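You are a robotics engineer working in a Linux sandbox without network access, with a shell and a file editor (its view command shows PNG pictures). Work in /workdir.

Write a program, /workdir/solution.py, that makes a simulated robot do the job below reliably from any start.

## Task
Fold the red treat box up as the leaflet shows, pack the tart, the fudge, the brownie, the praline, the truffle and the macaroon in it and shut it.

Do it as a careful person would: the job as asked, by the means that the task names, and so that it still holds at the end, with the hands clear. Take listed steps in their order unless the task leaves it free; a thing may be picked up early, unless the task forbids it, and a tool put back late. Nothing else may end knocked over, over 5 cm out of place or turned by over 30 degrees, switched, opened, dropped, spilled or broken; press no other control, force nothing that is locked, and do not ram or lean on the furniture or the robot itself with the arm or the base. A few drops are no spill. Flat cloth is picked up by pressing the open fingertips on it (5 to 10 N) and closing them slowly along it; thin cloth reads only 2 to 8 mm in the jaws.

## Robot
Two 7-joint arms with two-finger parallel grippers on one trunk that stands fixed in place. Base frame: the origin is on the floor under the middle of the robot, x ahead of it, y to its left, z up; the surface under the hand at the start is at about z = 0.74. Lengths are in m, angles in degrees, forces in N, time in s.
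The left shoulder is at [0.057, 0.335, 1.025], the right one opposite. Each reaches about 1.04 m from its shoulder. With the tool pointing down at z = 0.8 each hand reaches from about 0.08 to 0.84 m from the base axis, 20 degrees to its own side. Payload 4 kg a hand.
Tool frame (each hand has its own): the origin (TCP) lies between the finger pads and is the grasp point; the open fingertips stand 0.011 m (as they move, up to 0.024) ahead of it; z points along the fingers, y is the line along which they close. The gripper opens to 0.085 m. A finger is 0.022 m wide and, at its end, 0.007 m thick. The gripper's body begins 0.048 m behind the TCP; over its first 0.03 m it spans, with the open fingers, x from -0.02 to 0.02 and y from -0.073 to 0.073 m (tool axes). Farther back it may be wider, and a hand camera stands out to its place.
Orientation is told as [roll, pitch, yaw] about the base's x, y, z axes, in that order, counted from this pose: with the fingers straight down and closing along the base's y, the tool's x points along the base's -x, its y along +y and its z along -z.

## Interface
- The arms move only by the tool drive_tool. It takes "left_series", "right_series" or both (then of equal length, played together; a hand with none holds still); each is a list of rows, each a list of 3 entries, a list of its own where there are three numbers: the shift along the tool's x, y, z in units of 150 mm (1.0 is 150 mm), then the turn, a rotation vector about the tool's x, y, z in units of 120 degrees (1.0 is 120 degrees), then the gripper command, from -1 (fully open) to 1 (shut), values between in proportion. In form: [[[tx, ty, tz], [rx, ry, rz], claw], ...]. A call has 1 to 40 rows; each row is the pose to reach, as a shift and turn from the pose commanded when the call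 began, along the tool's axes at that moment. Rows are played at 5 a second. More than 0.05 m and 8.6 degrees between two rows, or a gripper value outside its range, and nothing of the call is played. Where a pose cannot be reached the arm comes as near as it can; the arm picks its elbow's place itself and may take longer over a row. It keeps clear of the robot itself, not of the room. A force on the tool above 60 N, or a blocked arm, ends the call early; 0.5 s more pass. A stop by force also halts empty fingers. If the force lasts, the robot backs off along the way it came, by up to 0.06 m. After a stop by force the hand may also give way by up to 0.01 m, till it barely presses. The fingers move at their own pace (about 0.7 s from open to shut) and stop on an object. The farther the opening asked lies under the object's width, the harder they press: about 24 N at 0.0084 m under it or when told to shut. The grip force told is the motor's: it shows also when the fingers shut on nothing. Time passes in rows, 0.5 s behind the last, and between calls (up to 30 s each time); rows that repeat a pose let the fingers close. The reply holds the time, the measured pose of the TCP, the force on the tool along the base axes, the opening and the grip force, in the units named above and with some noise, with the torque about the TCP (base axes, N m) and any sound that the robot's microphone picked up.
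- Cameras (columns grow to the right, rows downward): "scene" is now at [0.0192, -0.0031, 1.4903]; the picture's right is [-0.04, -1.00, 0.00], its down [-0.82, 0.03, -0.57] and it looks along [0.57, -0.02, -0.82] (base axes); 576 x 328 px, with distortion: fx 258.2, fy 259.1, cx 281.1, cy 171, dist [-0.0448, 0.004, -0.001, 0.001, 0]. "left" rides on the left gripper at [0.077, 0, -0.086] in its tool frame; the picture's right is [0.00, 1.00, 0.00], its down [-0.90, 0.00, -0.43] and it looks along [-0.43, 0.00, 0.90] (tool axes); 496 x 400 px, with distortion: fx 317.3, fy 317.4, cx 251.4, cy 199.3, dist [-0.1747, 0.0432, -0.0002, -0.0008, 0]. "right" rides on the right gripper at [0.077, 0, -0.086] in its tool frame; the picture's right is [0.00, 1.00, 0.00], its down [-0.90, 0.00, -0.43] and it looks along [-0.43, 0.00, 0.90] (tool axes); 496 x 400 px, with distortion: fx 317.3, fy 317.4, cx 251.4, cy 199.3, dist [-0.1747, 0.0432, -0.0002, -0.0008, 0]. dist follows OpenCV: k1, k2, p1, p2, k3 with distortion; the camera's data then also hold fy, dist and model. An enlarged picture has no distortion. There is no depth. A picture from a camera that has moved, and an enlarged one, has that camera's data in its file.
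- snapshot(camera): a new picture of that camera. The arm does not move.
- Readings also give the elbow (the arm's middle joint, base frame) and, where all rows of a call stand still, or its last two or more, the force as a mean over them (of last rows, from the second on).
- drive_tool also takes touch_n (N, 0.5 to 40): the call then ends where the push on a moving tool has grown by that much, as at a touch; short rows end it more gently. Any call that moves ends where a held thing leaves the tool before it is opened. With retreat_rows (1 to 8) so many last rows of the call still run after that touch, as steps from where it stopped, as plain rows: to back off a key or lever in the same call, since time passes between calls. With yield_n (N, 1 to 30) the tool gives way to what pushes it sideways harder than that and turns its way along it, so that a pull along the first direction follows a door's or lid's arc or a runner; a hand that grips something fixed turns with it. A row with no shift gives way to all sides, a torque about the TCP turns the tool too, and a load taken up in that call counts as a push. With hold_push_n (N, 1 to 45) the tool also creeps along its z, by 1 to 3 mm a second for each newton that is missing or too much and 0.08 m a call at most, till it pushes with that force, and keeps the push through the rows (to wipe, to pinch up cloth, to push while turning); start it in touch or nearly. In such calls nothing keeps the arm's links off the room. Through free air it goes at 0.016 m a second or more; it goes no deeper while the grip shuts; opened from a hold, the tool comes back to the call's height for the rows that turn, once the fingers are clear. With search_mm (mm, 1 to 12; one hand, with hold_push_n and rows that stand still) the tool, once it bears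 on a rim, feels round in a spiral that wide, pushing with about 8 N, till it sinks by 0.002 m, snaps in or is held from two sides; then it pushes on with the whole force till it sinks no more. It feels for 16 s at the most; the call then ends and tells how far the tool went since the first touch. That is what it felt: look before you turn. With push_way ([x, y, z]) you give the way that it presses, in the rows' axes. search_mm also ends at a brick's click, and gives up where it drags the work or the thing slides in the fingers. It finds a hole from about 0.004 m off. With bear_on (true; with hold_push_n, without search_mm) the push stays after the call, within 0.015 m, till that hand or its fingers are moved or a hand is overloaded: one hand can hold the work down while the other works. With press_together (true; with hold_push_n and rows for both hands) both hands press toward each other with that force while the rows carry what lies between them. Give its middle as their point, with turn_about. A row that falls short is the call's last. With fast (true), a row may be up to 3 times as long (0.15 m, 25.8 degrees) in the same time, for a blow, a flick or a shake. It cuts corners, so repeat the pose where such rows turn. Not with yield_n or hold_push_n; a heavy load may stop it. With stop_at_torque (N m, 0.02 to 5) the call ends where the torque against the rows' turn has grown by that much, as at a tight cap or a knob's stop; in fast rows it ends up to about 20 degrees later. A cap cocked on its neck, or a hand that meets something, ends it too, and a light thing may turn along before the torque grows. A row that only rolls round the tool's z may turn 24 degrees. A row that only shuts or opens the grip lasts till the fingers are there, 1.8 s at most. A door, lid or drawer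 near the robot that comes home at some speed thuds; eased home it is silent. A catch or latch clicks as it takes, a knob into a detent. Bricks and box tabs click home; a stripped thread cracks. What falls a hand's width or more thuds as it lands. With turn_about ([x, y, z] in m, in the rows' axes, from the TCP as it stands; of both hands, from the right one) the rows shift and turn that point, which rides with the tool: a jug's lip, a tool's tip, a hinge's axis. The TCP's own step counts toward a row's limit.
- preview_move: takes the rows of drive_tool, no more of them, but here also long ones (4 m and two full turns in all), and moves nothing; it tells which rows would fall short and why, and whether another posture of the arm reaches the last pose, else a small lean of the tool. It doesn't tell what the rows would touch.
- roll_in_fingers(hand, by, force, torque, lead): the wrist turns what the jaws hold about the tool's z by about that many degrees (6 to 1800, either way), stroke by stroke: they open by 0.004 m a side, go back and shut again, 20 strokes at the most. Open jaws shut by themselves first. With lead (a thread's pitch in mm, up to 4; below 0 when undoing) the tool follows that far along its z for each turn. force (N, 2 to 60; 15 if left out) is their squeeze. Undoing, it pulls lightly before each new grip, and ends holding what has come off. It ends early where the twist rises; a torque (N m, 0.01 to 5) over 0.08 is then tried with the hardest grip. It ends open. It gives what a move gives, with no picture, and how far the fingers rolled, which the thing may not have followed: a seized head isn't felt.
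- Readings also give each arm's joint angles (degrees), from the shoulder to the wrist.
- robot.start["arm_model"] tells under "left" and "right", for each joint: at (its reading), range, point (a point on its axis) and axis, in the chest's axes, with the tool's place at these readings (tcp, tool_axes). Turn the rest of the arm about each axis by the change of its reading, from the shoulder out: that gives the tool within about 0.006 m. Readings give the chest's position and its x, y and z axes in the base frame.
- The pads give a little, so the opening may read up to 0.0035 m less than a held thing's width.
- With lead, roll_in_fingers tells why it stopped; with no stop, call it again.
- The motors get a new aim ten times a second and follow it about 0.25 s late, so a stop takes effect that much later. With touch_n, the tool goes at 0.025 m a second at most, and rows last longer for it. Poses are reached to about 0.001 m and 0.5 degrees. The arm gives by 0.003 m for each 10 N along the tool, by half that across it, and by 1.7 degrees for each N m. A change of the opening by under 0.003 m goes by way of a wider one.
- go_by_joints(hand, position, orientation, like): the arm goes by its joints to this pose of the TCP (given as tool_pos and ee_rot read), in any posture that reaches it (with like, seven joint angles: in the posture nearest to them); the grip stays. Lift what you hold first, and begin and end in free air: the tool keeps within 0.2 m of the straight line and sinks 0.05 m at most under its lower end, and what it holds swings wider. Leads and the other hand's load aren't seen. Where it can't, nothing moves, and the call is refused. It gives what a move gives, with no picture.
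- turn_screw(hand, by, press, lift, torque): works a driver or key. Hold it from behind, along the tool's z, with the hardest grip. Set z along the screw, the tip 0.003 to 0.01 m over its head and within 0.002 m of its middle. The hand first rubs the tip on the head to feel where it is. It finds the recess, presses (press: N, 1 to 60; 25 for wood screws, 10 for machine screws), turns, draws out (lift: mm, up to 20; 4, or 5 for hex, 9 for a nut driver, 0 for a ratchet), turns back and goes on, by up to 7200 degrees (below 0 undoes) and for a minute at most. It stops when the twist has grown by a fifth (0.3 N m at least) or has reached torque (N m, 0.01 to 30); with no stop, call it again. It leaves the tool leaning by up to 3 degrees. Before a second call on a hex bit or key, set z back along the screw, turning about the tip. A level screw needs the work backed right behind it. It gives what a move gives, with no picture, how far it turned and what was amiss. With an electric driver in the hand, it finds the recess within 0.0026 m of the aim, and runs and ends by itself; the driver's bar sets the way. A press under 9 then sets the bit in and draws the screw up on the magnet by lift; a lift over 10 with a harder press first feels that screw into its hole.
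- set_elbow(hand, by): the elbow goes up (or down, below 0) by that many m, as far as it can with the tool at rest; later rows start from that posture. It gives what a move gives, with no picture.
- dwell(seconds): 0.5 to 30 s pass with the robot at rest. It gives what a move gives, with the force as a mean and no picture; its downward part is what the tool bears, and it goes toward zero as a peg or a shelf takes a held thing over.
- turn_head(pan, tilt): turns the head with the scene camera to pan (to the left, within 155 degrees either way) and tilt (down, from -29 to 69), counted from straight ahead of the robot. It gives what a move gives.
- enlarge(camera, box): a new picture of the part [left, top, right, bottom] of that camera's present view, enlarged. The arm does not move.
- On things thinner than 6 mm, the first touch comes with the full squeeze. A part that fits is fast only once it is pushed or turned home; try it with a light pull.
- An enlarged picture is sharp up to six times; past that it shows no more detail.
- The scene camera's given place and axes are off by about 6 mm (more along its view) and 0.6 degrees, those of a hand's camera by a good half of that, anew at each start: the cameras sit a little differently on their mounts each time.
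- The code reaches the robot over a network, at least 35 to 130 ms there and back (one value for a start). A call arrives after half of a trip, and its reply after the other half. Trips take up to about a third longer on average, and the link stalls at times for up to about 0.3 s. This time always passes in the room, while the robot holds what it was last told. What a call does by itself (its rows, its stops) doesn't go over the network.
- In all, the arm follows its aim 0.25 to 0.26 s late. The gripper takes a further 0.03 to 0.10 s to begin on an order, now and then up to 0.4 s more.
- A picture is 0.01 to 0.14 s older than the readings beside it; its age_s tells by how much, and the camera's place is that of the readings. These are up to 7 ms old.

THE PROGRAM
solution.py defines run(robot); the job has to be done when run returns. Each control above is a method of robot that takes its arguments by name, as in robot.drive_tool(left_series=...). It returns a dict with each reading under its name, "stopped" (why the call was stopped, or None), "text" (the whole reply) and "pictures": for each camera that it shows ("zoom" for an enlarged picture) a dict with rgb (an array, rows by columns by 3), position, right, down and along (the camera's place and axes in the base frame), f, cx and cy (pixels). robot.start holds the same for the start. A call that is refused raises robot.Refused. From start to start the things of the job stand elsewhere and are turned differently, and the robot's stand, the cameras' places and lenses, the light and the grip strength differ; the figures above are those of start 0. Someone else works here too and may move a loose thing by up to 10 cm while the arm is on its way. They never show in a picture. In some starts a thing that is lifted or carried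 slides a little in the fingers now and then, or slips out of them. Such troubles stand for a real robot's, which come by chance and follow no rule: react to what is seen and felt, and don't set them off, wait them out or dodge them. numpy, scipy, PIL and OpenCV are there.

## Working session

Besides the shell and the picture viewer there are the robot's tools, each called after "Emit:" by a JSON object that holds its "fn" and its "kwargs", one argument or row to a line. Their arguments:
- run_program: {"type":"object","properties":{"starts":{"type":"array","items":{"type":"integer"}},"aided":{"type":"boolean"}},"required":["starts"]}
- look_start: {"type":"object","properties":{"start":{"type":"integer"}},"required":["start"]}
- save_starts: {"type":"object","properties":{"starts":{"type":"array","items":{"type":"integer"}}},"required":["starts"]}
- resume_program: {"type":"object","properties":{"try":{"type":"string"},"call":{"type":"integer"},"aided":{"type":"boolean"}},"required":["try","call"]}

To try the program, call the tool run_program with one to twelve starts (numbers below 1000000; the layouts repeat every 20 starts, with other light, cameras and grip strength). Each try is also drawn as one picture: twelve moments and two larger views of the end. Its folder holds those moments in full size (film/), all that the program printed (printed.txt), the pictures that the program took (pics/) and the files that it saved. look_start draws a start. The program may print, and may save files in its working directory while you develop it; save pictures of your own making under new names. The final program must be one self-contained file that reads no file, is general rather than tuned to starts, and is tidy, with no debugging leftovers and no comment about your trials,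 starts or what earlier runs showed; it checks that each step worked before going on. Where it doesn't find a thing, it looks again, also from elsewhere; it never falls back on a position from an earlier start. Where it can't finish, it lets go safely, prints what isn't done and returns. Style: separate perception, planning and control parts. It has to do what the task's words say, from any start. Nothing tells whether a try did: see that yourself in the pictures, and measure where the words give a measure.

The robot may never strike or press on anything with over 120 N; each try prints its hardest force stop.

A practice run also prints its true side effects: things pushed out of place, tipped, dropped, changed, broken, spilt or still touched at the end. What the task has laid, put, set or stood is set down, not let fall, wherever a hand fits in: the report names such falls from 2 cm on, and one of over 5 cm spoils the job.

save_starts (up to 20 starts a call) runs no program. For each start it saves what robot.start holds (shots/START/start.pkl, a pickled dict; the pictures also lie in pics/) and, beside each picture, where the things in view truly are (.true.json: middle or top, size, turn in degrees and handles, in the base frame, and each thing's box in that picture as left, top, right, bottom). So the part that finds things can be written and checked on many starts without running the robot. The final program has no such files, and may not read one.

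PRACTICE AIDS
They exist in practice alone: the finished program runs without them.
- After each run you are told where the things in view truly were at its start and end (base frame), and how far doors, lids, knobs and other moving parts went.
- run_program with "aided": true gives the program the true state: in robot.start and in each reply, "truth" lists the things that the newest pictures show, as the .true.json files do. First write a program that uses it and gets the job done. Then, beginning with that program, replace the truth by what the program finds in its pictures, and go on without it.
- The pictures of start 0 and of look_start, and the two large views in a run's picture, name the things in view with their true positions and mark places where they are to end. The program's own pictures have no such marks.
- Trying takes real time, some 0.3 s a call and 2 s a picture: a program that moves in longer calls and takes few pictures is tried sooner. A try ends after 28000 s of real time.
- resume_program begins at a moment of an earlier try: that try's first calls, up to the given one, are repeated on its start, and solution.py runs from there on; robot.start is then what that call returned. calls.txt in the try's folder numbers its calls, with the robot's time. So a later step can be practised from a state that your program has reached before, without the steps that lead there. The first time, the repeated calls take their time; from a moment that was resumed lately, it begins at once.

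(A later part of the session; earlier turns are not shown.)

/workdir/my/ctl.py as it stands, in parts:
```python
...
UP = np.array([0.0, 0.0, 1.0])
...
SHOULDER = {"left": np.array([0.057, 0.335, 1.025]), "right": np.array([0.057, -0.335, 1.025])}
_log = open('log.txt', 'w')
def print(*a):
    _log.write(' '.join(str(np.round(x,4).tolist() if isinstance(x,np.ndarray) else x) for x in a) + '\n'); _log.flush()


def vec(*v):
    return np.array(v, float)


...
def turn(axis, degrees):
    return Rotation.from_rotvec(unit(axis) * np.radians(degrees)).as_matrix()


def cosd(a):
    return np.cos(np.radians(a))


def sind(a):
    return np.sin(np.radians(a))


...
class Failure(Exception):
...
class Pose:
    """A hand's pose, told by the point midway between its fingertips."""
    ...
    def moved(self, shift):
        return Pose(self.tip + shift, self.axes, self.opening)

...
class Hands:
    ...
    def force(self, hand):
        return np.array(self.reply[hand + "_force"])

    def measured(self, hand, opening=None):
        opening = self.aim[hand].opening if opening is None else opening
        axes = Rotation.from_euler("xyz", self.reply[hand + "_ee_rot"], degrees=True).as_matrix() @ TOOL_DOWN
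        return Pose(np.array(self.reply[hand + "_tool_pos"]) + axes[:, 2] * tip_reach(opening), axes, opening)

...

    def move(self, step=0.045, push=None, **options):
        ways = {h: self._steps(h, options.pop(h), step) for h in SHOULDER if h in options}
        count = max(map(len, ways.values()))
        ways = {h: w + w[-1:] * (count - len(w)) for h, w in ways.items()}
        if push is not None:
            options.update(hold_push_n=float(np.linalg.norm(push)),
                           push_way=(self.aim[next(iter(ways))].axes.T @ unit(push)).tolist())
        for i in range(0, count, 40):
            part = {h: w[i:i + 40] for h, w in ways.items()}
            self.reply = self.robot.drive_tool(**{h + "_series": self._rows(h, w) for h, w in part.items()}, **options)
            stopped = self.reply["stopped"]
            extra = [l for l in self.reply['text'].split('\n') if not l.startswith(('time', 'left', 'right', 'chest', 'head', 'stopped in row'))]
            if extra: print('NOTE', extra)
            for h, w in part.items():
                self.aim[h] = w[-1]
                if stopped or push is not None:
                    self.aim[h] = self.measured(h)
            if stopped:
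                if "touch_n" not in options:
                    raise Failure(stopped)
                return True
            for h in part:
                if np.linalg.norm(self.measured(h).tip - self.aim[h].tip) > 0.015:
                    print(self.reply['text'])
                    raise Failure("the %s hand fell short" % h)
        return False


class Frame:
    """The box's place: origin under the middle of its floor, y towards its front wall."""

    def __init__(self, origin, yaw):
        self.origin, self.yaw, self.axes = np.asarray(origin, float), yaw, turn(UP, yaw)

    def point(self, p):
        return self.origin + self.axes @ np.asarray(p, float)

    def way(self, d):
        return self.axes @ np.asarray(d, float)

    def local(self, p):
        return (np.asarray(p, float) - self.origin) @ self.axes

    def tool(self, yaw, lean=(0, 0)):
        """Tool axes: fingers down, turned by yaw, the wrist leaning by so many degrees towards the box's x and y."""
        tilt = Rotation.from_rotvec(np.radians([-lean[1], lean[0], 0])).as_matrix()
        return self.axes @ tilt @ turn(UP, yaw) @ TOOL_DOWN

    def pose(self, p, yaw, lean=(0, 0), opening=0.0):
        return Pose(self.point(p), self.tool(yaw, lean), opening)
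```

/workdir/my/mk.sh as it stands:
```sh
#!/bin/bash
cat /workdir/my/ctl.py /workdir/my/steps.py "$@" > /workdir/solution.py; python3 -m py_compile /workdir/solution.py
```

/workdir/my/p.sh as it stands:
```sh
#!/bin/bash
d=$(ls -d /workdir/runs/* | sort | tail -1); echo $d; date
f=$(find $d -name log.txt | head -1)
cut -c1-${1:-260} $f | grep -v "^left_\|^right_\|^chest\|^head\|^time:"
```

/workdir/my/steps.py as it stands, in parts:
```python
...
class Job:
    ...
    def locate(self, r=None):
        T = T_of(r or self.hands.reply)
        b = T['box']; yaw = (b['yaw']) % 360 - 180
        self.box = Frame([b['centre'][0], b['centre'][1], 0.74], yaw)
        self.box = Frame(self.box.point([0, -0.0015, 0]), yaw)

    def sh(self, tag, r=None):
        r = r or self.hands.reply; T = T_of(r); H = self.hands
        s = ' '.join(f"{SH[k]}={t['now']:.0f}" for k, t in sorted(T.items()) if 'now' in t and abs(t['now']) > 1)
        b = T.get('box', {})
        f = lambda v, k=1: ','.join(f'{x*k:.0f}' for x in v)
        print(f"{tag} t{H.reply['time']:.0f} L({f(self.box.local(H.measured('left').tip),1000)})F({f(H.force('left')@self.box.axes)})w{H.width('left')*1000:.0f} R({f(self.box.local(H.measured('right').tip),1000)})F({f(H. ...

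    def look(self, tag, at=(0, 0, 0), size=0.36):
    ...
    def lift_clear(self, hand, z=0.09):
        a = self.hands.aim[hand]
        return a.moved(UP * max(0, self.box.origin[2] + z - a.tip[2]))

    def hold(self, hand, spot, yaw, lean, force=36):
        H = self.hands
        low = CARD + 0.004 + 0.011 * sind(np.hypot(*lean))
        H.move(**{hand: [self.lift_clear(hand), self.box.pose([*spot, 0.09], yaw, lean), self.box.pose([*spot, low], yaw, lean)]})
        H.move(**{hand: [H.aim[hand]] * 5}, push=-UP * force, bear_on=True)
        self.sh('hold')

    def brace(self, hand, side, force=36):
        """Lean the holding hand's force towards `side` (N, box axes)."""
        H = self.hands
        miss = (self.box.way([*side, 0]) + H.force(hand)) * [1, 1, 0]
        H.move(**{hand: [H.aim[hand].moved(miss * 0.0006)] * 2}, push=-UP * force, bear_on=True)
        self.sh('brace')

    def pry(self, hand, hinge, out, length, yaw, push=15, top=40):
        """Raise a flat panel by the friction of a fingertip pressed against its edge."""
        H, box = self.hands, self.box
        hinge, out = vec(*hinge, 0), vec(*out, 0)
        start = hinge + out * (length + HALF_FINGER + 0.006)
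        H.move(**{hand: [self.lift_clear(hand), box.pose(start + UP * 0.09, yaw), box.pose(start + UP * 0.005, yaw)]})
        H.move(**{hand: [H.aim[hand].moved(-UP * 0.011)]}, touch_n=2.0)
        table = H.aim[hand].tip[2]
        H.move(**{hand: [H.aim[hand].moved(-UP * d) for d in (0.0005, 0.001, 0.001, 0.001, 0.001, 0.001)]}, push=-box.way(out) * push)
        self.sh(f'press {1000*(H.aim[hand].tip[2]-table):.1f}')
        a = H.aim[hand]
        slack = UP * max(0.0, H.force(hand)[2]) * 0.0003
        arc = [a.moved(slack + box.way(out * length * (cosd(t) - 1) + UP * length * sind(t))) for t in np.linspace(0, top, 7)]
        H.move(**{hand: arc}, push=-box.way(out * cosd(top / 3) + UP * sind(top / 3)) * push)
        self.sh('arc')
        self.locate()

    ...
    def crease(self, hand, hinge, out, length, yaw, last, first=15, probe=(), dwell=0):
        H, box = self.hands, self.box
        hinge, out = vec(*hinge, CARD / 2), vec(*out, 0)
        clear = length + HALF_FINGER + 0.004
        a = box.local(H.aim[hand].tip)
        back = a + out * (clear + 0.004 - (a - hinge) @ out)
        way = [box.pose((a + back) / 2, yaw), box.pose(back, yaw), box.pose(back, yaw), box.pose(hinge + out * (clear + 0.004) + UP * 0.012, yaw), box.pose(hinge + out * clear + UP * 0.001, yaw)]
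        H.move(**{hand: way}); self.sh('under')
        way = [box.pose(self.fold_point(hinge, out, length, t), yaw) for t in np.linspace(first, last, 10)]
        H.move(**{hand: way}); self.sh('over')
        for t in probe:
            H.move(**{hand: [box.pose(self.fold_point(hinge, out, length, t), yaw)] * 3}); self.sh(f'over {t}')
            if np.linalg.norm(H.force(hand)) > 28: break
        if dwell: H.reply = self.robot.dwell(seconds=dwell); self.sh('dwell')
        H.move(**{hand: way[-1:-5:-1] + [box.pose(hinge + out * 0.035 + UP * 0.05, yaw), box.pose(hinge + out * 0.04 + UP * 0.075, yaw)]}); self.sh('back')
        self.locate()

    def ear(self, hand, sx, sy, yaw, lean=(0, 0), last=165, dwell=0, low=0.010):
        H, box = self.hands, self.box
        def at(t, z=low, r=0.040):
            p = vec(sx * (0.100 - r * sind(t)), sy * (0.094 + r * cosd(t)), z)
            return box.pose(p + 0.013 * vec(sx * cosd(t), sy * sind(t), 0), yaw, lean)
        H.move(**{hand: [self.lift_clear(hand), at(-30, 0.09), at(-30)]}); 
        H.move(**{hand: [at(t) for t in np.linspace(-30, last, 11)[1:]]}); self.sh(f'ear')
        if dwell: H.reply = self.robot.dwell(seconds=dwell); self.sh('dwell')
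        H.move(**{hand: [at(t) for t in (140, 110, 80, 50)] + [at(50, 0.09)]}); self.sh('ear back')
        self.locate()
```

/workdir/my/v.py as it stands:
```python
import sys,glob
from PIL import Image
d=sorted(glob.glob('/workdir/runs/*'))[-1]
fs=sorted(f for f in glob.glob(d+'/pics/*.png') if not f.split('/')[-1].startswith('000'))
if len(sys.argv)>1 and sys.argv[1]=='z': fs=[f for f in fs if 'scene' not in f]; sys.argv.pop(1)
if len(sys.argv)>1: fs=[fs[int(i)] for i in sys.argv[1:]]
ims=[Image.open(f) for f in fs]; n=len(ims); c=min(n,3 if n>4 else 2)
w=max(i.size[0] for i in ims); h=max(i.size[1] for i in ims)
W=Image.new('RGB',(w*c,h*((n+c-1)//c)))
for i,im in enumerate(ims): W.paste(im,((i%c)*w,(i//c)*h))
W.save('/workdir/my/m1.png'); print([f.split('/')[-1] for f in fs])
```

View /workdir/runs/016_start17/film.png

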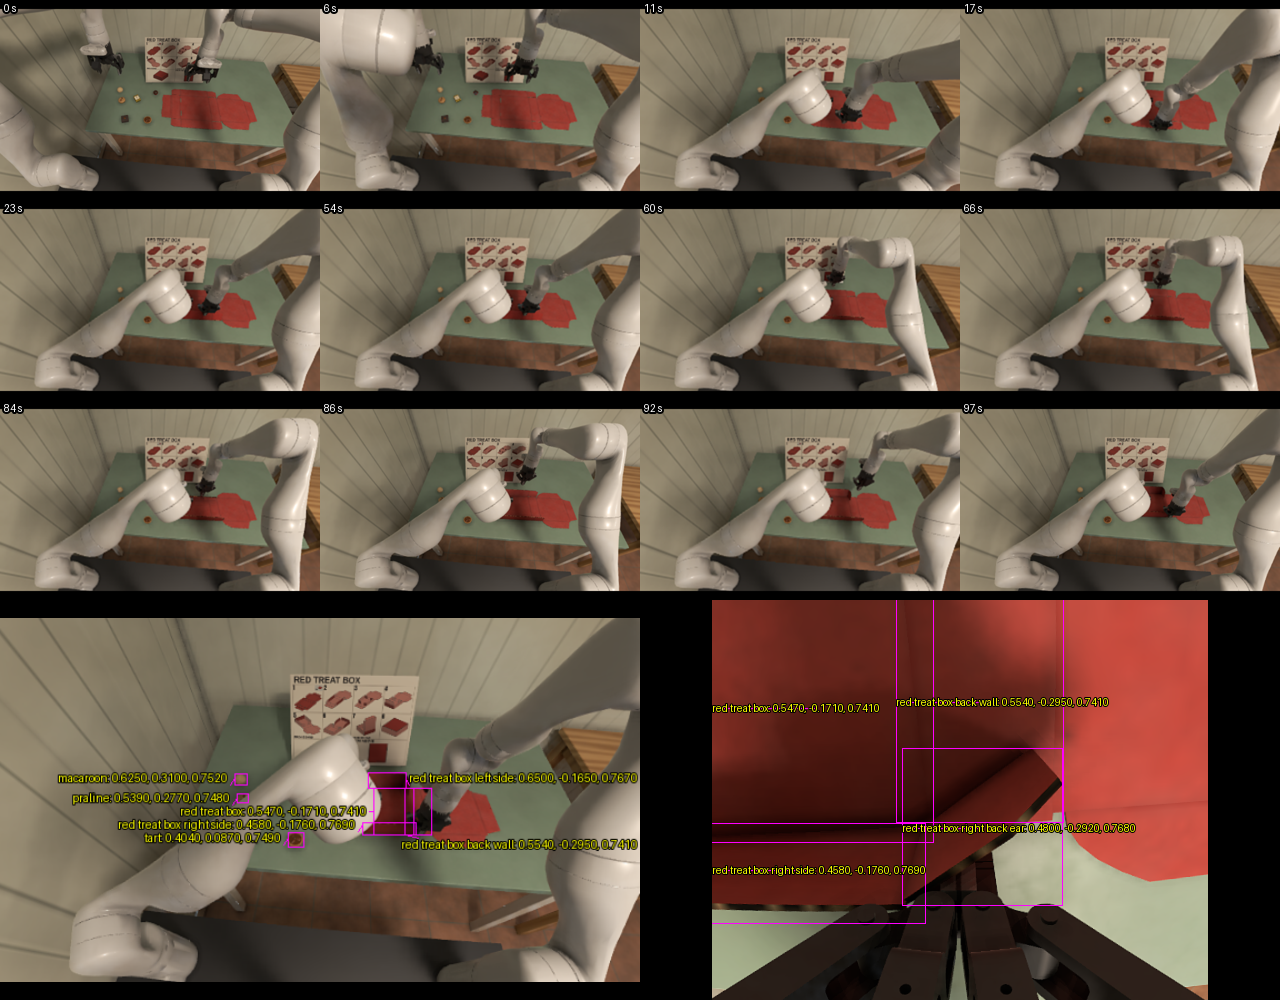

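```bash
cd /workdir
python3 - <<'E'
s=open('my/ctl.py').read()
old=s[s.index("            for h, w in part.items():\n                self.aim[h] = w[-1]"):s.index("class Frame:")]
new='''            for h, w in part.items():
                now = self.measured(h, w[-1].opening)
                miss = np.linalg.norm(now.tip - w[-1].tip)
                free = np.linalg.norm(self.force(h)) < 2.0
                if VERBOSE and free and not stopped: print('   err', h, np.round((now.tip - w[-1].tip) * 1000, 1), np.round(np.degrees(Rotation.from_matrix(now.axes @ w[-1].axes.T).as_rotvec()), 1))
                self.aim[h] = now if stopped else Pose(now.tip, w[-1].axes, now.opening) if free or push is not None else w[-1]
                if not stopped and push is None and miss > 0.015:
                    print(self.reply['text'])
                    raise Failure("the %s hand fell short" % h)
            if stopped:
                if "touch_n" not in options:
                    raise Failure(stopped)
                return True
        return False


'''
s=s.replace(old,new).replace("_log = open","VERBOSE = True\n_log = open")
open('my/ctl.py','w').write(s)
s=open('my/steps.py').read()
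old=s[s.index("    def ear(self"):]
new='''    def ear(self, hand, sx, sy, yaw, lean=(0, 0), last=165, dwell=0, low=0.008, tilt=10):
        H, box = self.hands, self.box
        def at(t, z=low, r=0.042):
            normal = vec(sx * cosd(t), sy * sind(t), 0)
            p = vec(sx * (0.093 - r * sind(t)), sy * (0.094 + r * cosd(t)), z)
            thick = 0.0015 + 0.011 * abs(cosd(t)) + 0.0075 * abs(sind(t))
            return box.pose(p + thick * normal + UP * 0.006 * sind(max(t, 0)), yaw, vec(*lean) + tilt * normal[:2])
        H.move(**{hand: [self.lift_clear(hand), at(-30, 0.09), at(-30)]}); 
        H.move(**{hand: [at(t) for t in np.linspace(-30, 50, 5)[1:]]}); self.sh(f'ear50')
        H.move(**{hand: [at(t) for t in np.linspace(50, last, 7)[1:]]}); self.sh(f'ear')
        if dwell: H.reply = self.robot.dwell(seconds=dwell); self.sh('dwell')
        H.move(**{hand: [at(t) for t in (140, 110, 80, 50)] + [at(50, 0.09)]}); self.sh('ear back')
        self.locate()

    def joints(self):
        r = self.hands.reply
        print('   J', r['left_joint angles'], r['left_elbow'], r['right_joint angles'], r['right_elbow'])
'''
s=s.replace(old,new)
s=s.replace("""        H.move(**{hand: [H.aim[hand].moved(-UP * d) for d in (0.0005, 0.001, 0.001, 0.001, 0.001, 0.001)]}""","""        self.sh('touch')
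        H.move(**{hand: [H.aim[hand].moved(-UP * d) for d in (0.0005, 0.001, 0.001, 0.001, 0.001, 0.001)]}""")
s=s.replace("""        H.move(**{hand: way}); self.sh('under')""","""        H.move(**{hand: way[:-1]}); H.move(**{hand: way[-1:]}); self.sh('under')""")
open('my/steps.py','w').write(s)
E
cat > my/r1.py <<'E'
def run(robot):
    J = Job(robot); H = J.hands
    H.move(**{h: [Pose(H.aim[h].tip, turn(UP, a if h == 'left' else -a) @ H.aim[h].axes, 0.085) for a in (90, 180)] for h in ('left', 'right')})
    J.joints()
    for h in ('left', 'right'):
        H.reply = robot.set_elbow(hand=h, by=0.2); print(H.reply['time'], H.reply['stopped']); J.joints()
    H.move(right=[J.box.pose([-0.165, 0, 0.12], 180)], left=[J.box.pose([0, 0.1, 0.12], 180, (-10, 22))])
    J.hold('left', (0, 0.06), 180, (-10, 22)); J.joints()
    for sx in (-1, 1):
        J.brace('left', (6 * sx, 0))
        J.pry('right', (sx * 0.0915, 0.03), (sx, 0), 0.0545, 180)
        J.crease('right', (sx * 0.0915, -0.04), (sx, 0), 0.0545, 180, 139, probe=(146, 152) if sx < 0 else (146, 152, 158, 164), dwell=6)
    J.joints()
    for sx in (1, -1):
        J.ear('right', sx, -1, 180, dwell=0 if sx>0 else 5)
    J.look('back ears')
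E
my/mk.sh my/r1.py
```

```text
(no output)
```

Emit:
{"fn": "run_program", "kwargs": {
  "starts": [17],
  "aided": true
}}

```text
start 17: the program ran to its end; ended at 87 s after 43 calls; force stops 0; side effects: treats is still touched; picture: runs/017_start17/film.png
truly, at the start (base frame, m): red treat box middle [0.527, -0.206, 0.741], turned -180.0 degrees; tart middle [0.404, 0.087, 0.749], turned 153.0 degrees; red treat box inside top [0.527, -0.208, 0.743], turned -180.0 degrees; fudge middle [0.56, 0.177, 0.749], turned -145.0 degrees; brownie middle [0.401, 0.225, 0.749], turned -163.0 degrees; praline middle [0.539, 0.277, 0.748], turned 130.0 degrees; truffle middle [0.619, 0.058, 0.753], turned -115.0 degrees; macaroon middle [0.625, 0.31, 0.752], turned 7.0 degrees; red treat box front wall middle [0.527, -0.082, 0.741], turned to -0.0 degrees (shut 90.0, open 0.0); red treat box wall top middle [0.527, -0.051, 0.741], turned to -0.0 degrees (shut 90.0, open 0.0); red treat box right side middle [0.408, -0.207, 0.741], turned to 0.0 degrees (shut 90.0, open 0.0); red treat box right front ear middle [0.408, -0.084, 0.741], turned to -0.0 degrees (shut 90.0, open 0.0); red treat box left side middle [0.647, -0.206, 0.741], turned to 0.0 degrees (shut 90.0, open 0.0); red treat box inner wall middle [0.526, -0.021, 0.741], turned to -0.0 degrees (shut 90.0, open 0.0); red treat box left front ear middle [0.646, -0.083, 0.741], turned to -0.0 degrees (shut 90.0, open 0.0); red treat box back wall middle [0.528, -0.331, 0.741], turned to -0.0 degrees (shut 90.0, open 0.0)
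truly, at the end (base frame, m): red treat box middle [0.53, -0.209, 0.741], turned -179.0 degrees; tart middle [0.404, 0.087, 0.749], turned 153.0 degrees; red treat box inside top [0.53, -0.21, 0.743], turned -179.0 degrees; fudge middle [0.56, 0.177, 0.749], turned -145.0 degrees; brownie middle [0.401, 0.225, 0.749], turned -163.0 degrees; praline middle [0.539, 0.277, 0.748], turned 130.0 degrees; truffle middle [0.619, 0.058, 0.753], turned -115.0 degrees; macaroon middle [0.625, 0.31, 0.752], turned 7.0 degrees; red treat box front wall middle [0.529, -0.084, 0.742], turned to 0.1 degrees (shut 90.0, open 0.0); red treat box wall top middle [0.529, -0.054, 0.742], turned to -0.0 degrees (shut 90.0, open 0.0); red treat box right back ear middle [0.466, -0.3, 0.772], turned to 94.9 degrees (shut 90.0, open 0.0); red treat box right front ear middle [0.428, -0.088, 0.768], turned to -12.3 degrees (shut 90.0, open 0.0); red treat box right side middle [0.436, -0.21, 0.769], turned to 83.3 degrees (shut 90.0, open 0.0); red treat box left side middle [0.624, -0.208, 0.769], turned to 85.2 degrees (shut 90.0, open 0.0); red treat box left front ear middle [0.632, -0.087, 0.768], turned to -18.5 degrees (shut 90.0, open 0.0); red treat box inner wall middle [0.529, -0.023, 0.742], turned to -0.0 degrees (shut 90.0, open 0.0)
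truly, parts that move: red treat box front wall turns from 90 (shut) to 0 (open) degrees: -0 at the start, -0 to 0.1 on the way, 0.1 at the end; red treat box wall top turns from 90 (shut) to 0 (open) degrees: -0 at the start, -0 to -0 on the way, -0 at the end; red treat box right side turns from 90 (shut) to 0 (open) degrees: 0 at the start, 0 to 146.7 on the way, 83.3 at the end; red treat box right front ear turns from 90 (shut) to 0 (open) degrees: -0 at the start, -27.9 to -0 on the way, -12.3 at the end; red treat box left side turns from 90 (shut) to 0 (open) degrees: 0 at the start, 0 to 150.9 on the way, 85.2 at the end; red treat box inner wall turns from 90 (shut) to 0 (open) degrees: -0 at the start, -0 to -0 on the way, -0 at the end; red treat box left front ear turns from 90 (shut) to 0 (open) degrees: -0 at the start, -43.8 to -0 on the way, -18.5 at the end; red treat box back wall turns from 90 (shut) to 0 (open) degrees: -0 at the start, -0 to 0.1 on the way, 0 at the end
```

```bash
cd /workdir && sh my/p.sh; python3 my/v.py z
```

```text
/workdir/runs/017_start17
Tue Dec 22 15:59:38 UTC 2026
   err left [-0.2, 0.5, 0.5] [0.0, -0.1, 0.1]
   err right [0.0, 0.1, -0.4] [-0.0, 0.2, -0.1]
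   J [57.5, 28.7, 76.1, 87.8, -27.9, 85.3, 19.2] [0.1799, 0.1595, 1.39] [22.7, 27.0, 4.2, 80.7, -2.1, 72.7, -18.3] [0.2362, -0.2599, 1.4012]
7.9 None
   J [31.9, 17.0, 30.5, 86.9, -8.7, 78.4, -0.9] [0.17, 0.2692, 1.4248] [22.7, 27.0, 4.2, 80.7, -2.1, 72.7, -18.1] [0.2362, -0.2599, 1.4012]
8.8 None
   J [31.9, 17.0, 30.5, 86.9, -8.7, 78.4, -0.8] [0.17, 0.2692, 1.4248] [22.7, 27.0, 4.2, 80.7, -2.1, 72.7, -18.1] [0.237, -0.2624, 1.3977]
   err left [0.2, 0.4, -0.9] [0.1, -0.1, 0.0]
   err right [-0.8, -0.1, 0.4] [-0.0, 0.1, 0.2]
   err left [0.3, 0.1, 0.0] [0.0, -0.0, -0.1]
hold t15 L(1,58,4)F(-8,8,31)w0 R(-166,0,121)F(0,-0,0)w0 |  | box(2,-2,1) -180.0 0
   J [43.1, 52.3, 4.8, 86.5, -39.2, 23.0, -6.7] [0.3089, 0.1053, 1.2848] [24.1, 16.1, 2.8, 122.3, -1.2, 41.7, -20.3] [0.1649, -0.2875, 1.4298]
brace t16 L(1,58,5)F(2,1,31)w0 R(-166,-0,121)F(-0,0,0)w0 |  | box(2,-2,1) -180.0 0
   err right [-0.9, 1.0, 0.6] [-0.1, 0.2, 0.2]
touch t18 L(1,58,5)F(1,3,34)w0 R(-163,31,-0)F(-1,0,0)w0 |  | box(2,-2,1) -180.0 0
press 0.2 t20 L(1,58,5)F(1,3,34)w0 R(-156,30,-0)F(-14,1,6)w0 |  | box(2,-2,1) -180.0 0
arc t22 L(3,57,5)F(3,3,36)w0 R(-142,29,35)F(-13,-1,5)w0 | rs=40 | box(4,-2,1) -179.0 0
   err right [8.6, 2.3, 0.9] [0.2, -0.2, -0.4]
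   err right [0.9, 1.0, 0.4] [0.3, -0.3, -0.3]
under t25 L(-0,59,5)F(1,3,35)w0 R(-160,-39,3)F(1,1,0)w0 | rs=13 | box(0,0,1) -179.0 0
over t28 L(-0,59,5)F(3,1,35)w0 R(-74,-41,31)F(-5,-1,5)w0 | rbe=-3 rfe=-3 rs=136 | box(0,0,1) -179.0 0
over 146 t29 L(-0,59,5)F(2,1,34)w0 R(-72,-41,28)F(-6,1,8)w0 | rbe=-12 rfe=-12 rs=141 | box(0,0,1) -179.0 0
over 152 t30 L(-0,59,5)F(2,2,35)w0 R(-70,-41,26)F(-8,1,10)w0 | rbe=-23 rfe=-23 rs=145 | box(0,0,1) -179.0 0
dwell t37 L(0,59,5)F(2,2,35)w0 R(-69,-41,25)F(-8,0,8)w0 | rbe=-28 rfe=-28 rs=147 | box(0,0,1) -179.0 0
   err right [-0.2, -1.1, -0.7] [0.3, -0.4, -0.4]
back t38 L(0,59,5)F(2,3,36)w0 R(-132,-41,76)F(-1,-0,1)w0 | rbe=-12 rfe=-12 rs=86 | box(0,0,1) -179.0 0
brace t40 L(0,59,5)F(-1,0,36)w0 R(-132,-41,75)F(0,0,-0)w0 | rbe=-12 rfe=-12 rs=86 | box(0,0,1) -179.0 0
   err right [1.4, -0.8, 1.6] [0.2, -0.1, -0.3]
touch t44 L(0,59,5)F(-2,1,36)w0 R(165,29,-0)F(1,0,1)w0 | rfe=-12 rs=86 | box(0,0,1) -179.0 0
press 2.3 t45 L(0,59,5)F(-2,1,36)w0 R(157,28,2)F(14,1,-0)w0 | ls=2 rfe=-12 rs=86 | box(0,0,1) -179.0 0
arc t47 L(-0,59,5)F(-3,2,36)w0 R(142,28,38)F(10,-1,3)w0 | ls=44 rfe=-12 rs=86 | box(-1,-1,1) -179.0 0
   err right [-8.3, -0.4, -4.8] [0.0, 0.0, 0.2]
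   err right [0.8, 0.6, 0.1] [-0.1, -0.1, 0.2]
under t50 L(1,60,5)F(-3,2,37)w0 R(162,-39,3)F(-1,0,-0)w0 | ls=17 rfe=-12 rs=86 | box(0,0,1) -179.0 0
over t52 L(1,60,5)F(-3,1,36)w0 R(74,-39,33)F(4,0,3)w0 | ls=134 rfe=-12 rs=86 | box(0,0,1) -179.0 0
over 146 t54 L(1,60,5)F(-3,2,37)w0 R(72,-40,31)F(3,-1,7)w0 | lbe=-4 lfe=-4 ls=137 rfe=-12 rs=86 | box(0,0,1) -179.0 0
over 152 t55 L(1,60,5)F(-3,1,37)w0 R(71,-39,29)F(4,-0,9)w0 | lbe=-11 lfe=-11 ls=140 rfe=-12 rs=86 | box(0,0,1) -179.0 0
over 158 t56 L(1,60,5)F(-2,1,37)w0 R(69,-40,28)F(3,-0,12)w0 | lbe=-18 lfe=-18 ls=143 rfe=-12 rs=86 | box(0,0,1) -179.0 0
over 164 t57 L(1,60,5)F(-3,2,36)w0 R(68,-39,25)F(3,-1,16)w0 | lbe=-27 lfe=-27 ls=147 rfe=-12 rs=86 | box(0,0,1) -179.0 0
dwell t64 L(1,60,5)F(-3,1,35)w0 R(66,-39,23)F(1,-1,13)w0 | lbe=-44 lfe=-44 ls=151 rfe=-12 rs=86 | box(0,0,1) -179.0 0
   err right [-0.0, 0.5, 0.5] [-0.1, -0.0, 0.2]
back t66 L(1,60,5)F(-3,1,37)w0 R(132,-40,77)F(0,0,-0)w0 | lbe=-18 lfe=-18 ls=89 rfe=-12 rs=86 | box(0,0,1) -179.0 0
   J [41.6, 52.1, 2.6, 87.7, -39.8, 20.4, -5.0] [0.3122, 0.115, 1.2823] [7.8, 51.0, 0.4, 65.4, -0.2, 63.6, -6.3] [0.3865, -0.2914, 1.2894]
   err right [0.4, 0.3, -1.0] [-0.2, 0.1, -0.1]
   err right [-0.1, -0.7, 1.0] [-0.2, -0.1, 0.1]
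ear50 t69 L(1,60,5)F(-3,2,37)w0 R(70,-133,14)F(1,-1,1)w0 | lbe=44 lfe=-18 ls=89 rfe=-12 rs=86 | box(0,0,1) -179.0 0
   err right [0.2, 0.3, -0.8] [-0.1, -0.0, 0.2]
ear t72 L(1,60,5)F(-3,1,36)w0 R(69,-57,9)F(-0,-0,1)w0 | lbe=164 lfe=-18 ls=86 rfe=-12 rs=86 | box(0,0,1) -179.0 0
   err right [-0.8, -0.5, 0.8] [-0.2, -0.1, -0.2]
ear back t73 L(1,60,5)F(-3,2,35)w0 R(69,-132,95)F(1,-0,0)w0 | lbe=87 lfe=-18 ls=85 rfe=-12 rs=86 | box(0,0,1) -179.0 0
   err right [-0.8, -0.8, -1.4] [-0.1, -0.1, 0.3]
   err right [0.0, 0.4, 1.5] [-0.3, -0.1, 0.2]
ear50 t78 L(1,60,5)F(-3,1,37)w0 R(-70,-132,14)F(0,-1,-0)w0 | lfe=-18 ls=85 rbe=47 rfe=-12 rs=86 | box(0,0,1) -179.0 0
   err right [0.9, 0.2, 0.0] [-0.3, -0.1, 0.1]
ear t80 L(1,60,5)F(-3,1,35)w0 R(-68,-57,10)F(0,-1,-0)w0 | lfe=-18 ls=85 rbe=162 rfe=-12 rs=84 | box(0,0,1) -179.0 0
dwell t85 L(1,60,5)F(-2,1,37)w0 R(-68,-56,10)F(1,0,-0)w0 | lfe=-18 ls=85 rbe=162 rfe=-12 rs=84 | box(0,0,1) -179.0 0
   err right [-1.3, 0.4, 0.2] [-0.3, -0.2, -0.0]
ear back t87 L(1,60,5)F(-3,1,37)w0 R(-71,-132,95)F(-1,-0,0)w0 | lfe=-18 ls=85 rbe=95 rfe=-12 rs=83 | box(0,0,1) -179.0 0
LOOK back ears t87 L(1,60,5)F(-3,1,37)w0 R(-71,-132,95)F(-1,-0,0)w0 | lfe=-18 ls=85 rbe=95 rfe=-12 rs=83 | box(0,0,1) -179.0 0
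['056_zoom.png']
```

```bash
cd /workdir
sed -i 's/^VERBOSE = True/VERBOSE = False/' my/ctl.py
cat >> my/steps.py <<'E'

    def let_go(self, hand, z=0.10):
        H = self.hands
        H.move(**{hand: [H.aim[hand].moved(UP * 0.02), self.lift_clear(hand, z)]})

    def pry_front(self, hand, yaw, push=9, top=22):
        H, box = self.hands, self.box
        length = 0.1145
        start = vec(0, 0.211 + 0.0075 + 0.006, 0); out = vec(0, 1, 0)
        H.move(**{hand: [self.lift_clear(hand), box.pose(start + UP * 0.09, yaw), box.pose(start + UP * 0.005, yaw)]})
        H.move(**{hand: [H.aim[hand].moved(-UP * 0.011)]}, touch_n=2.0); self.sh('touch')
        H.move(**{hand: [H.aim[hand].moved(-UP * d) for d in (0.0005, 0.001, 0.001, 0.001, 0.001, 0.001)]}, push=-box.way(out) * push); self.sh('press')
        a = H.aim[hand]
        arc = [a.moved(box.way(out * length * (cosd(t) - 1) + UP * length * sind(t))) for t in np.linspace(0, 30, 7)]
        H.move(**{hand: arc}, push=-box.way(out * cosd(10) + UP * sind(10)) * push); self.sh('arc')
        self.locate(); box = self.box
        a = box.local(H.aim[hand].tip)
        H.move(**{hand: [box.pose([0, (a[1] + 0.232) / 2, a[2]], yaw), box.pose([0, 0.232, a[2]], yaw), box.pose([0, 0.232, a[2]], yaw), box.pose([0, 0.232, 0.005], yaw)]}); self.sh('under')

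    def roll(self, hand, yaw):
        H, box = self.hands, self.box
        up = [box.pose([0, 0.0965 + 0.1145 * cosd(t) + 0.014, max(0.005, 0.1145 * sind(t) - 0.018)], yaw) for t in np.linspace(12, 88, 9)]
        H.move(**{hand: up}); self.sh('up')
        r = 0.040
        over = [box.pose([0, 0.0965 - r * sind(t) + 0.0075 + 0.003 * cosd(t), 0.057 + r * cosd(t) + 0.003 * sind(t)], yaw) for t in np.linspace(10, 75, 5)]
        H.move(**{hand: over}); self.sh('over'); self.look('over', (0, 0.09, 0.03), 0.22)
        def jaws(inner, outer, z):
            return box.pose([0, (inner + outer) / 2, z], yaw, opening=outer - inner)
        H.move(**{hand: [jaws(0.062, o, 0.0705) for o in (0.075, 0.09, 0.103, 0.103)]}); self.sh('open')
        H.move(**{hand: [jaws(0.062, 0.103, z) for z in (0.06, 0.05, 0.045)]}); self.sh('down')
        H.move(**{hand: [jaws(0.062, 0.100, 0.04), jaws(0.064, 0.099, 0.033)]}); self.sh('down2')
        H.move(**{hand: [jaws(0.070, 0.099, 0.027), jaws(0.076, 0.099, 0.023), jaws(0.082, 0.099, 0.022)]}); self.sh('close')
        H.move(**{hand: [jaws(0.088, 0.099, 0.022)] + [jaws(0.0935, 0.0935, 0.022)] * 4}); self.sh('pinch')
        self.look('pinch', (0, 0.09, 0.03), 0.22)
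        H.move(**{hand: [jaws(0.07, 0.117, 0.022)] * 3}); self.sh('released')
E
cat > my/r2.py <<'E'
def run(robot):
    J = Job(robot); H = J.hands
    J.let_go('left')
    H.move(left=[J.box.pose([0, 0.16, 0.10], 180, (0, 10))])
    J.hold('right', (0, -0.055), 180, (0, -20)); J.locate()
    for sx in (1, -1):
        J.ear('left', sx, 1, 180, lean=(-8, 8) if sx > 0 else (0, 0), last=161)
    J.brace('right', (0, 5))
    J.pry_front('left', 180)
    J.roll('left', 180)
    H.move(left=[J.lift_clear('left', 0.12), H.aim['left'].moved([0, 0.2, 0.15])])
    J.look('end', (0, 0.05, 0.03), 0.25)
E
my/mk.sh my/r2.py
```

```text
(no output)
```

Emit:
{"fn": "resume_program", "kwargs": {
  "try": "017_start17",
  "call": 41,
  "aided": true
}}

```text
start 17: the program crashed; ended at 88 s after 1 calls; force stops 0; side effects: none; picture: runs/018_start17/film.png
truly, at the start (base frame, m): red treat box middle [0.527, -0.206, 0.741], turned -180.0 degrees; tart middle [0.404, 0.087, 0.749], turned 153.0 degrees; red treat box inside top [0.527, -0.208, 0.743], turned -180.0 degrees; fudge middle [0.56, 0.177, 0.749], turned -145.0 degrees; brownie middle [0.401, 0.225, 0.749], turned -163.0 degrees; praline middle [0.539, 0.277, 0.748], turned 130.0 degrees; truffle middle [0.619, 0.058, 0.753], turned -115.0 degrees; macaroon middle [0.625, 0.31, 0.752], turned 7.0 degrees; red treat box front wall middle [0.527, -0.082, 0.741], turned to -0.0 degrees (shut 90.0, open 0.0); red treat box wall top middle [0.527, -0.051, 0.741], turned to -0.0 degrees (shut 90.0, open 0.0); red treat box right side middle [0.408, -0.207, 0.741], turned to 0.0 degrees (shut 90.0, open 0.0); red treat box right front ear middle [0.408, -0.084, 0.741], turned to -0.0 degrees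 (shut 90.0, open 0.0); red treat box left side middle [0.647, -0.206, 0.741], turned to 0.0 degrees (shut 90.0, open 0.0); red treat box inner wall middle [0.526, -0.021, 0.741], turned to -0.0 degrees (shut 90.0, open 0.0); red treat box left front ear middle [0.646, -0.083, 0.741], turned to -0.0 degrees (shut 90.0, open 0.0); red treat box back wall middle [0.528, -0.331, 0.741], turned to -0.0 degrees (shut 90.0, open 0.0)
truly, at the end (base frame, m): red treat box middle [0.527, -0.203, 0.741], turned -179.0 degrees; tart middle [0.404, 0.087, 0.749], turned 153.0 degrees; red treat box inside top [0.527, -0.205, 0.743], turned -179.0 degrees; fudge middle [0.56, 0.177, 0.749], turned -145.0 degrees; brownie middle [0.401, 0.225, 0.749], turned -163.0 degrees; praline middle [0.539, 0.277, 0.748], turned 130.0 degrees; truffle middle [0.619, 0.058, 0.753], turned -115.0 degrees; macaroon middle [0.625, 0.31, 0.752], turned 7.0 degrees; red treat box right back ear middle [0.463, -0.295, 0.772], turned to 94.9 degrees (shut 90.0, open 0.0); red treat box front wall middle [0.525, -0.079, 0.742], turned to 0.0 degrees (shut 90.0, open 0.0); red treat box wall top middle [0.525, -0.048, 0.742], turned to -0.0 degrees (shut 90.0, open 0.0); red treat box right front ear middle [0.424, -0.083, 0.768], turned to -12.3 degrees (shut 90.0, open 0.0); red treat box right side middle [0.432, -0.205, 0.769], turned to 83.3 degrees (shut 90.0, open 0.0); red treat box left side middle [0.621, -0.202, 0.769], turned to 85.2 degrees (shut 90.0, open 0.0); red treat box left front ear middle [0.628, -0.081, 0.768], turned to -18.5 degrees (shut 90.0, open 0.0); red treat box back wall middle [0.529, -0.328, 0.742], turned to 0.0 degrees (shut 90.0, open 0.0)
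truly, parts that move: red treat box front wall turns from 90 (shut) to 0 (open) degrees: -0 at the start, -0 to 0.1 on the way, 0 at the end; red treat box wall top turns from 90 (shut) to 0 (open) degrees: -0 at the start, -0 to -0 on the way, -0 at the end; red treat box right side turns from 90 (shut) to 0 (open) degrees: 0 at the start, 0 to 146.7 on the way, 83.3 at the end; red treat box right front ear turns from 90 (shut) to 0 (open) degrees: -0 at the start, -27.9 to -0 on the way, -12.3 at the end; red treat box left side turns from 90 (shut) to 0 (open) degrees: 0 at the start, 0 to 150.9 on the way, 85.2 at the end; red treat box inner wall turns from 90 (shut) to 0 (open) degrees: -0 at the start, -0 to -0 on the way, -0 at the end; red treat box left front ear turns from 90 (shut) to 0 (open) degrees: -0 at the start, -43.8 to -0 on the way, -18.5 at the end; red treat box back wall turns from 90 (shut) to 0 (open) degrees: -0 at the start, -0 to 0.1 on the way, 0 at the end
Traceback (most recent call last):
  File "solution.py", line 292, in run
    J.let_go('left')
    ~~~~~~~~^^^^^^^^
  File "solution.py", line 258, in let_go
    H.move(**{hand: [H.aim[hand].moved(UP * 0.02), self.lift_clear(hand, z)]})
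    ~~~~~~^^^^^^^^^^^^^^^^^^^^^^^^^^^^^^^^^^^^^^^^^^^^^^^^^^^^^^^^^^^^^^^^^^^^
  File "solution.py", line 119, in move
    raise Failure("the %s hand fell short" % h)
<run_path>.Failure: the left hand fell short
```

```bash
cd /workdir && sh my/p.sh; python3 my/v.py z
```

```text
/workdir/runs/018_start17
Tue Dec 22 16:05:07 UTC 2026
left joints allow a turn about the tool's z of: [260.0, -180.0]Traceback (most recent call last):
  File "/workdir/my/v.py", line 8, in <module>
    w=max(i.size[0] for i in ims); h=max(i.size[1] for i in ims)
ValueError: max() iterable argument is empty
```

```bash
cd /workdir && head -8 runs/018_start17/log.txt | cut -c1-200; python3 - <<'E'
s=open('my/ctl.py').read()
s=s.replace("def move(self, step=0.045, push=None, **options):","def move(self, step=0.045, push=None, slack=0.015, **options):").replace("miss > 0.015","miss > slack")
open('my/ctl.py','w').write(s)
s=open('my/steps.py').read()
s=s.replace("H.move(**{hand: [H.aim[hand].moved(UP * 0.02), self.lift_clear(hand, z)]})","H.move(**{hand: [H.aim[hand].moved(UP * 0.03), self.lift_clear(hand, z)]}, slack=0.04); self.sh('let go'); self.locate()")
s=s.replace("        self.sh('hold')","        self.sh('hold'); self.locate()").replace("        self.sh('brace')","        self.sh('brace'); self.locate()")
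open('my/steps.py','w').write(s)
E
my/mk.sh my/r2.py
```

```text
time: 88.4
left_tool_pos: [0.5202, -0.1355, 0.8306]
left_ee_rot: [22.2, 9.8, -178.2]
left_force: [-1.2, 0.6, -1.1]
left_wrist_torque: [0.0, 0.04, -0.01]
left_gripper_width: 0.0
left_grip_force: 19.7
left_joint angles: [46.6, 45.7, 10.5, 85.8, -35.1, 31.3, -13.1]
```

Emit:
{"fn": "resume_program", "kwargs": {
  "try": "017_start17",
  "call": 41,
  "aided": true
}}

```text
start 17: the program crashed; ended at 90 s after 2 calls; force stops 0; side effects: none; picture: runs/019_start17/film.png
truly, at the start (base frame, m): red treat box middle [0.527, -0.206, 0.741], turned -180.0 degrees; tart middle [0.404, 0.087, 0.749], turned 153.0 degrees; red treat box inside top [0.527, -0.208, 0.743], turned -180.0 degrees; fudge middle [0.56, 0.177, 0.749], turned -145.0 degrees; brownie middle [0.401, 0.225, 0.749], turned -163.0 degrees; praline middle [0.539, 0.277, 0.748], turned 130.0 degrees; truffle middle [0.619, 0.058, 0.753], turned -115.0 degrees; macaroon middle [0.625, 0.31, 0.752], turned 7.0 degrees; red treat box front wall middle [0.527, -0.082, 0.741], turned to -0.0 degrees (shut 90.0, open 0.0); red treat box wall top middle [0.527, -0.051, 0.741], turned to -0.0 degrees (shut 90.0, open 0.0); red treat box right side middle [0.408, -0.207, 0.741], turned to 0.0 degrees (shut 90.0, open 0.0); red treat box right front ear middle [0.408, -0.084, 0.741], turned to -0.0 degrees (shut 90.0, open 0.0); red treat box left side middle [0.647, -0.206, 0.741], turned to 0.0 degrees (shut 90.0, open 0.0); red treat box inner wall middle [0.526, -0.021, 0.741], turned to -0.0 degrees (shut 90.0, open 0.0); red treat box left front ear middle [0.646, -0.083, 0.741], turned to -0.0 degrees (shut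 90.0, open 0.0); red treat box back wall middle [0.528, -0.331, 0.741], turned to -0.0 degrees (shut 90.0, open 0.0)
truly, at the end (base frame, m): red treat box middle [0.527, -0.204, 0.741], turned -179.0 degrees; tart middle [0.404, 0.087, 0.749], turned 153.0 degrees; red treat box inside top [0.527, -0.205, 0.743], turned -179.0 degrees; fudge middle [0.56, 0.177, 0.749], turned -145.0 degrees; brownie middle [0.401, 0.225, 0.749], turned -163.0 degrees; praline middle [0.539, 0.277, 0.748], turned 130.0 degrees; truffle middle [0.619, 0.058, 0.753], turned -115.0 degrees; macaroon middle [0.625, 0.31, 0.752], turned 7.0 degrees; red treat box wall top middle [0.525, -0.049, 0.742], turned to -0.0 degrees (shut 90.0, open 0.0); red treat box inner wall middle [0.524, -0.018, 0.742], turned to -0.0 degrees (shut 90.0, open 0.0); red treat box right back ear middle [0.463, -0.295, 0.772], turned to 94.8 degrees (shut 90.0, open 0.0); red treat box front wall middle [0.525, -0.079, 0.742], turned to 0.0 degrees (shut 90.0, open 0.0); red treat box right front ear middle [0.424, -0.083, 0.768], turned to -12.3 degrees (shut 90.0, open 0.0); red treat box left front ear middle [0.628, -0.081, 0.768], turned to -18.5 degrees (shut 90.0, open 0.0); red treat box back wall middle [0.529, -0.328, 0.742], turned to 0.0 degrees (shut 90.0, open 0.0); red treat box right lid wing middle [0.422, -0.452, 0.742], turned to 0.0 degrees (shut 90.0, open 0.0)
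truly, parts that move: red treat box front wall turns from 90 (shut) to 0 (open) degrees: -0 at the start, -0 to 0.1 on the way, 0 at the end; red treat box wall top turns from 90 (shut) to 0 (open) degrees: -0 at the start, -0 to -0 on the way, -0 at the end; red treat box right side turns from 90 (shut) to 0 (open) degrees: 0 at the start, 0 to 83.3 on the way, 83.3 at the end; red treat box right front ear turns from 90 (shut) to 0 (open) degrees: -0 at the start, -12.3 to -0 on the way, -12.3 at the end; red treat box left side turns from 90 (shut) to 0 (open) degrees: 0 at the start, 0 to 85.2 on the way, 85.2 at the end; red treat box inner wall turns from 90 (shut) to 0 (open) degrees: -0 at the start, -0 to -0 on the way, -0 at the end; red treat box left front ear turns from 90 (shut) to 0 (open) degrees: -0 at the start, -18.5 to -0 on the way, -18.5 at the end; red treat box back wall turns from 90 (shut) to 0 (open) degrees: -0 at the start, -0 to -0 on the way, 0 at the end
Traceback (most recent call last):
  File "solution.py", line 293, in run
    H.move(left=[J.box.pose([0, 0.16, 0.10], 180, (0, 10))])
    ~~~~~~^^^^^^^^^^^^^^^^^^^^^^^^^^^^^^^^^^^^^^^^^^^^^^^^^^
  File "solution.py", line 119, in move
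    raise Failure("the %s hand fell short" % h)
<run_path>.Failure: the left hand fell short
```

```bash
cd /workdir && sh my/p.sh; python3 my/v.py z
```

```text
/workdir/runs/019_start17
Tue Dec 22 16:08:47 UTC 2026
let go t88 L(-4,67,69)F(-1,1,-1)w0 R(-71,-131,94)F(-1,-1,-0)w0 | lfe=-18 ls=85 rbe=95 rfe=-12 rs=83 | box(-3,5,1) -179.0 0
left joints allow a turn about the tool's z of: [250.0, -180.0]Traceback (most recent call last):
  File "/workdir/my/v.py", line 8, in <module>
    w=max(i.size[0] for i in ims); h=max(i.size[1] for i in ims)
ValueError: max() iterable argument is empty
```

```bash
cd /workdir && python3 - <<'E'
s=open('my/ctl.py').read()
s=s.replace("free = np.linalg.norm(self.force(h)) < 2.0","free = np.linalg.norm(self.force(h)) < 3.0")
open('my/ctl.py','w').write(s)
s=open('my/steps.py').read()
s=s.replace("slack=0.04); self.sh('let go')","slack=0.06); H.aim[hand] = Pose(H.measured(hand).tip, H.aim[hand].axes, H.aim[hand].opening); self.sh('let go')")
open('my/steps.py','w').write(s)
E
my/mk.sh my/r2.py
```

```text
(no output)
```

Emit:
{"fn": "resume_program", "kwargs": {
  "try": "017_start17",
  "call": 41,
  "aided": true
}}

```text
start 17: the program ran to its end; ended at 137 s after 31 calls; force stops 0; side effects: treats is still touched; picture: runs/020_start17/film.png
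truly, at the start (base frame, m): red treat box middle [0.527, -0.206, 0.741], turned -180.0 degrees; tart middle [0.404, 0.087, 0.749], turned 153.0 degrees; red treat box inside top [0.527, -0.208, 0.743], turned -180.0 degrees; fudge middle [0.56, 0.177, 0.749], turned -145.0 degrees; brownie middle [0.401, 0.225, 0.749], turned -163.0 degrees; praline middle [0.539, 0.277, 0.748], turned 130.0 degrees; truffle middle [0.619, 0.058, 0.753], turned -115.0 degrees; macaroon middle [0.625, 0.31, 0.752], turned 7.0 degrees; red treat box front wall middle [0.527, -0.082, 0.741], turned to -0.0 degrees (shut 90.0, open 0.0); red treat box wall top middle [0.527, -0.051, 0.741], turned to -0.0 degrees (shut 90.0, open 0.0); red treat box right side middle [0.408, -0.207, 0.741], turned to 0.0 degrees (shut 90.0, open 0.0); red treat box right front ear middle [0.408, -0.084, 0.741], turned to -0.0 degrees (shut 90.0, open 0.0); red treat box left side middle [0.647, -0.206, 0.741], turned to 0.0 degrees (shut 90.0, open 0.0); red treat box inner wall middle [0.526, -0.021, 0.741], turned to -0.0 degrees (shut 90.0, open 0.0); red treat box left front ear middle [0.646, -0.083, 0.741], turned to -0.0 degrees (shut 90.0, open 0.0); red treat box back wall middle [0.528, -0.331, 0.741], turned to -0.0 degrees (shut 90.0, open 0.0)
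truly, at the end (base frame, m): red treat box middle [0.528, -0.203, 0.741], turned -179.0 degrees; tart middle [0.404, 0.087, 0.749], turned 153.0 degrees; red treat box inside top [0.528, -0.205, 0.743], turned -179.0 degrees; fudge middle [0.56, 0.177, 0.749], turned -145.0 degrees; brownie middle [0.401, 0.225, 0.749], turned -163.0 degrees; praline middle [0.539, 0.277, 0.748], turned 130.0 degrees; truffle middle [0.619, 0.058, 0.753], turned -115.0 degrees; macaroon middle [0.625, 0.31, 0.752], turned 7.0 degrees; red treat box back wall middle [0.53, -0.328, 0.742], turned to 0.3 degrees (shut 90.0, open 0.0); red treat box left back ear middle [0.594, -0.297, 0.771], turned to 86.5 degrees (shut 90.0, open 0.0); red treat box right back ear middle [0.464, -0.295, 0.772], turned to 94.8 degrees (shut 90.0, open 0.0); red treat box left side middle [0.622, -0.202, 0.769], turned to 85.3 degrees (shut 90.0, open 0.0); red treat box right side middle [0.433, -0.205, 0.769], turned to 83.2 degrees (shut 90.0, open 0.0); red treat box left front ear middle [0.591, -0.104, 0.771], turned to 79.7 degrees (shut 90.0, open 0.0); red treat box right front ear middle [0.46, -0.107, 0.772], turned to 81.9 degrees (shut 90.0, open 0.0); red treat box lid middle [0.532, -0.447, 0.742], turned to -0.3 degrees (shut 90.0, open 0.0)
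truly, parts that move: red treat box front wall turns from 90 (shut) to 0 (open) degrees: -0 at the start, -0 to 1.1 on the way, 1 at the end; red treat box wall top turns from 90 (shut) to 0 (open) degrees: -0 at the start, -0.3 to -0 on the way, -0.3 at the end; red treat box right side turns from 90 (shut) to 0 (open) degrees: 0 at the start, 0 to 86.2 on the way, 83.2 at the end; red treat box right front ear turns from 90 (shut) to 0 (open) degrees: -0 at the start, -12.3 to 161.2 on the way, 81.9 at the end; red treat box left side turns from 90 (shut) to 0 (open) degrees: 0 at the start, 0 to 90.1 on the way, 85.3 at the end; red treat box inner wall turns from 90 (shut) to 0 (open) degrees: -0 at the start, -0.1 to -0 on the way, -0.1 at the end; red treat box left front ear turns from 90 (shut) to 0 (open) degrees: -0 at the start, -18.5 to 158.4 on the way, 79.7 at the end; red treat box back wall turns from 90 (shut) to 0 (open) degrees: -0 at the start, -0 to 0.3 on the way, 0.3 at the end
```

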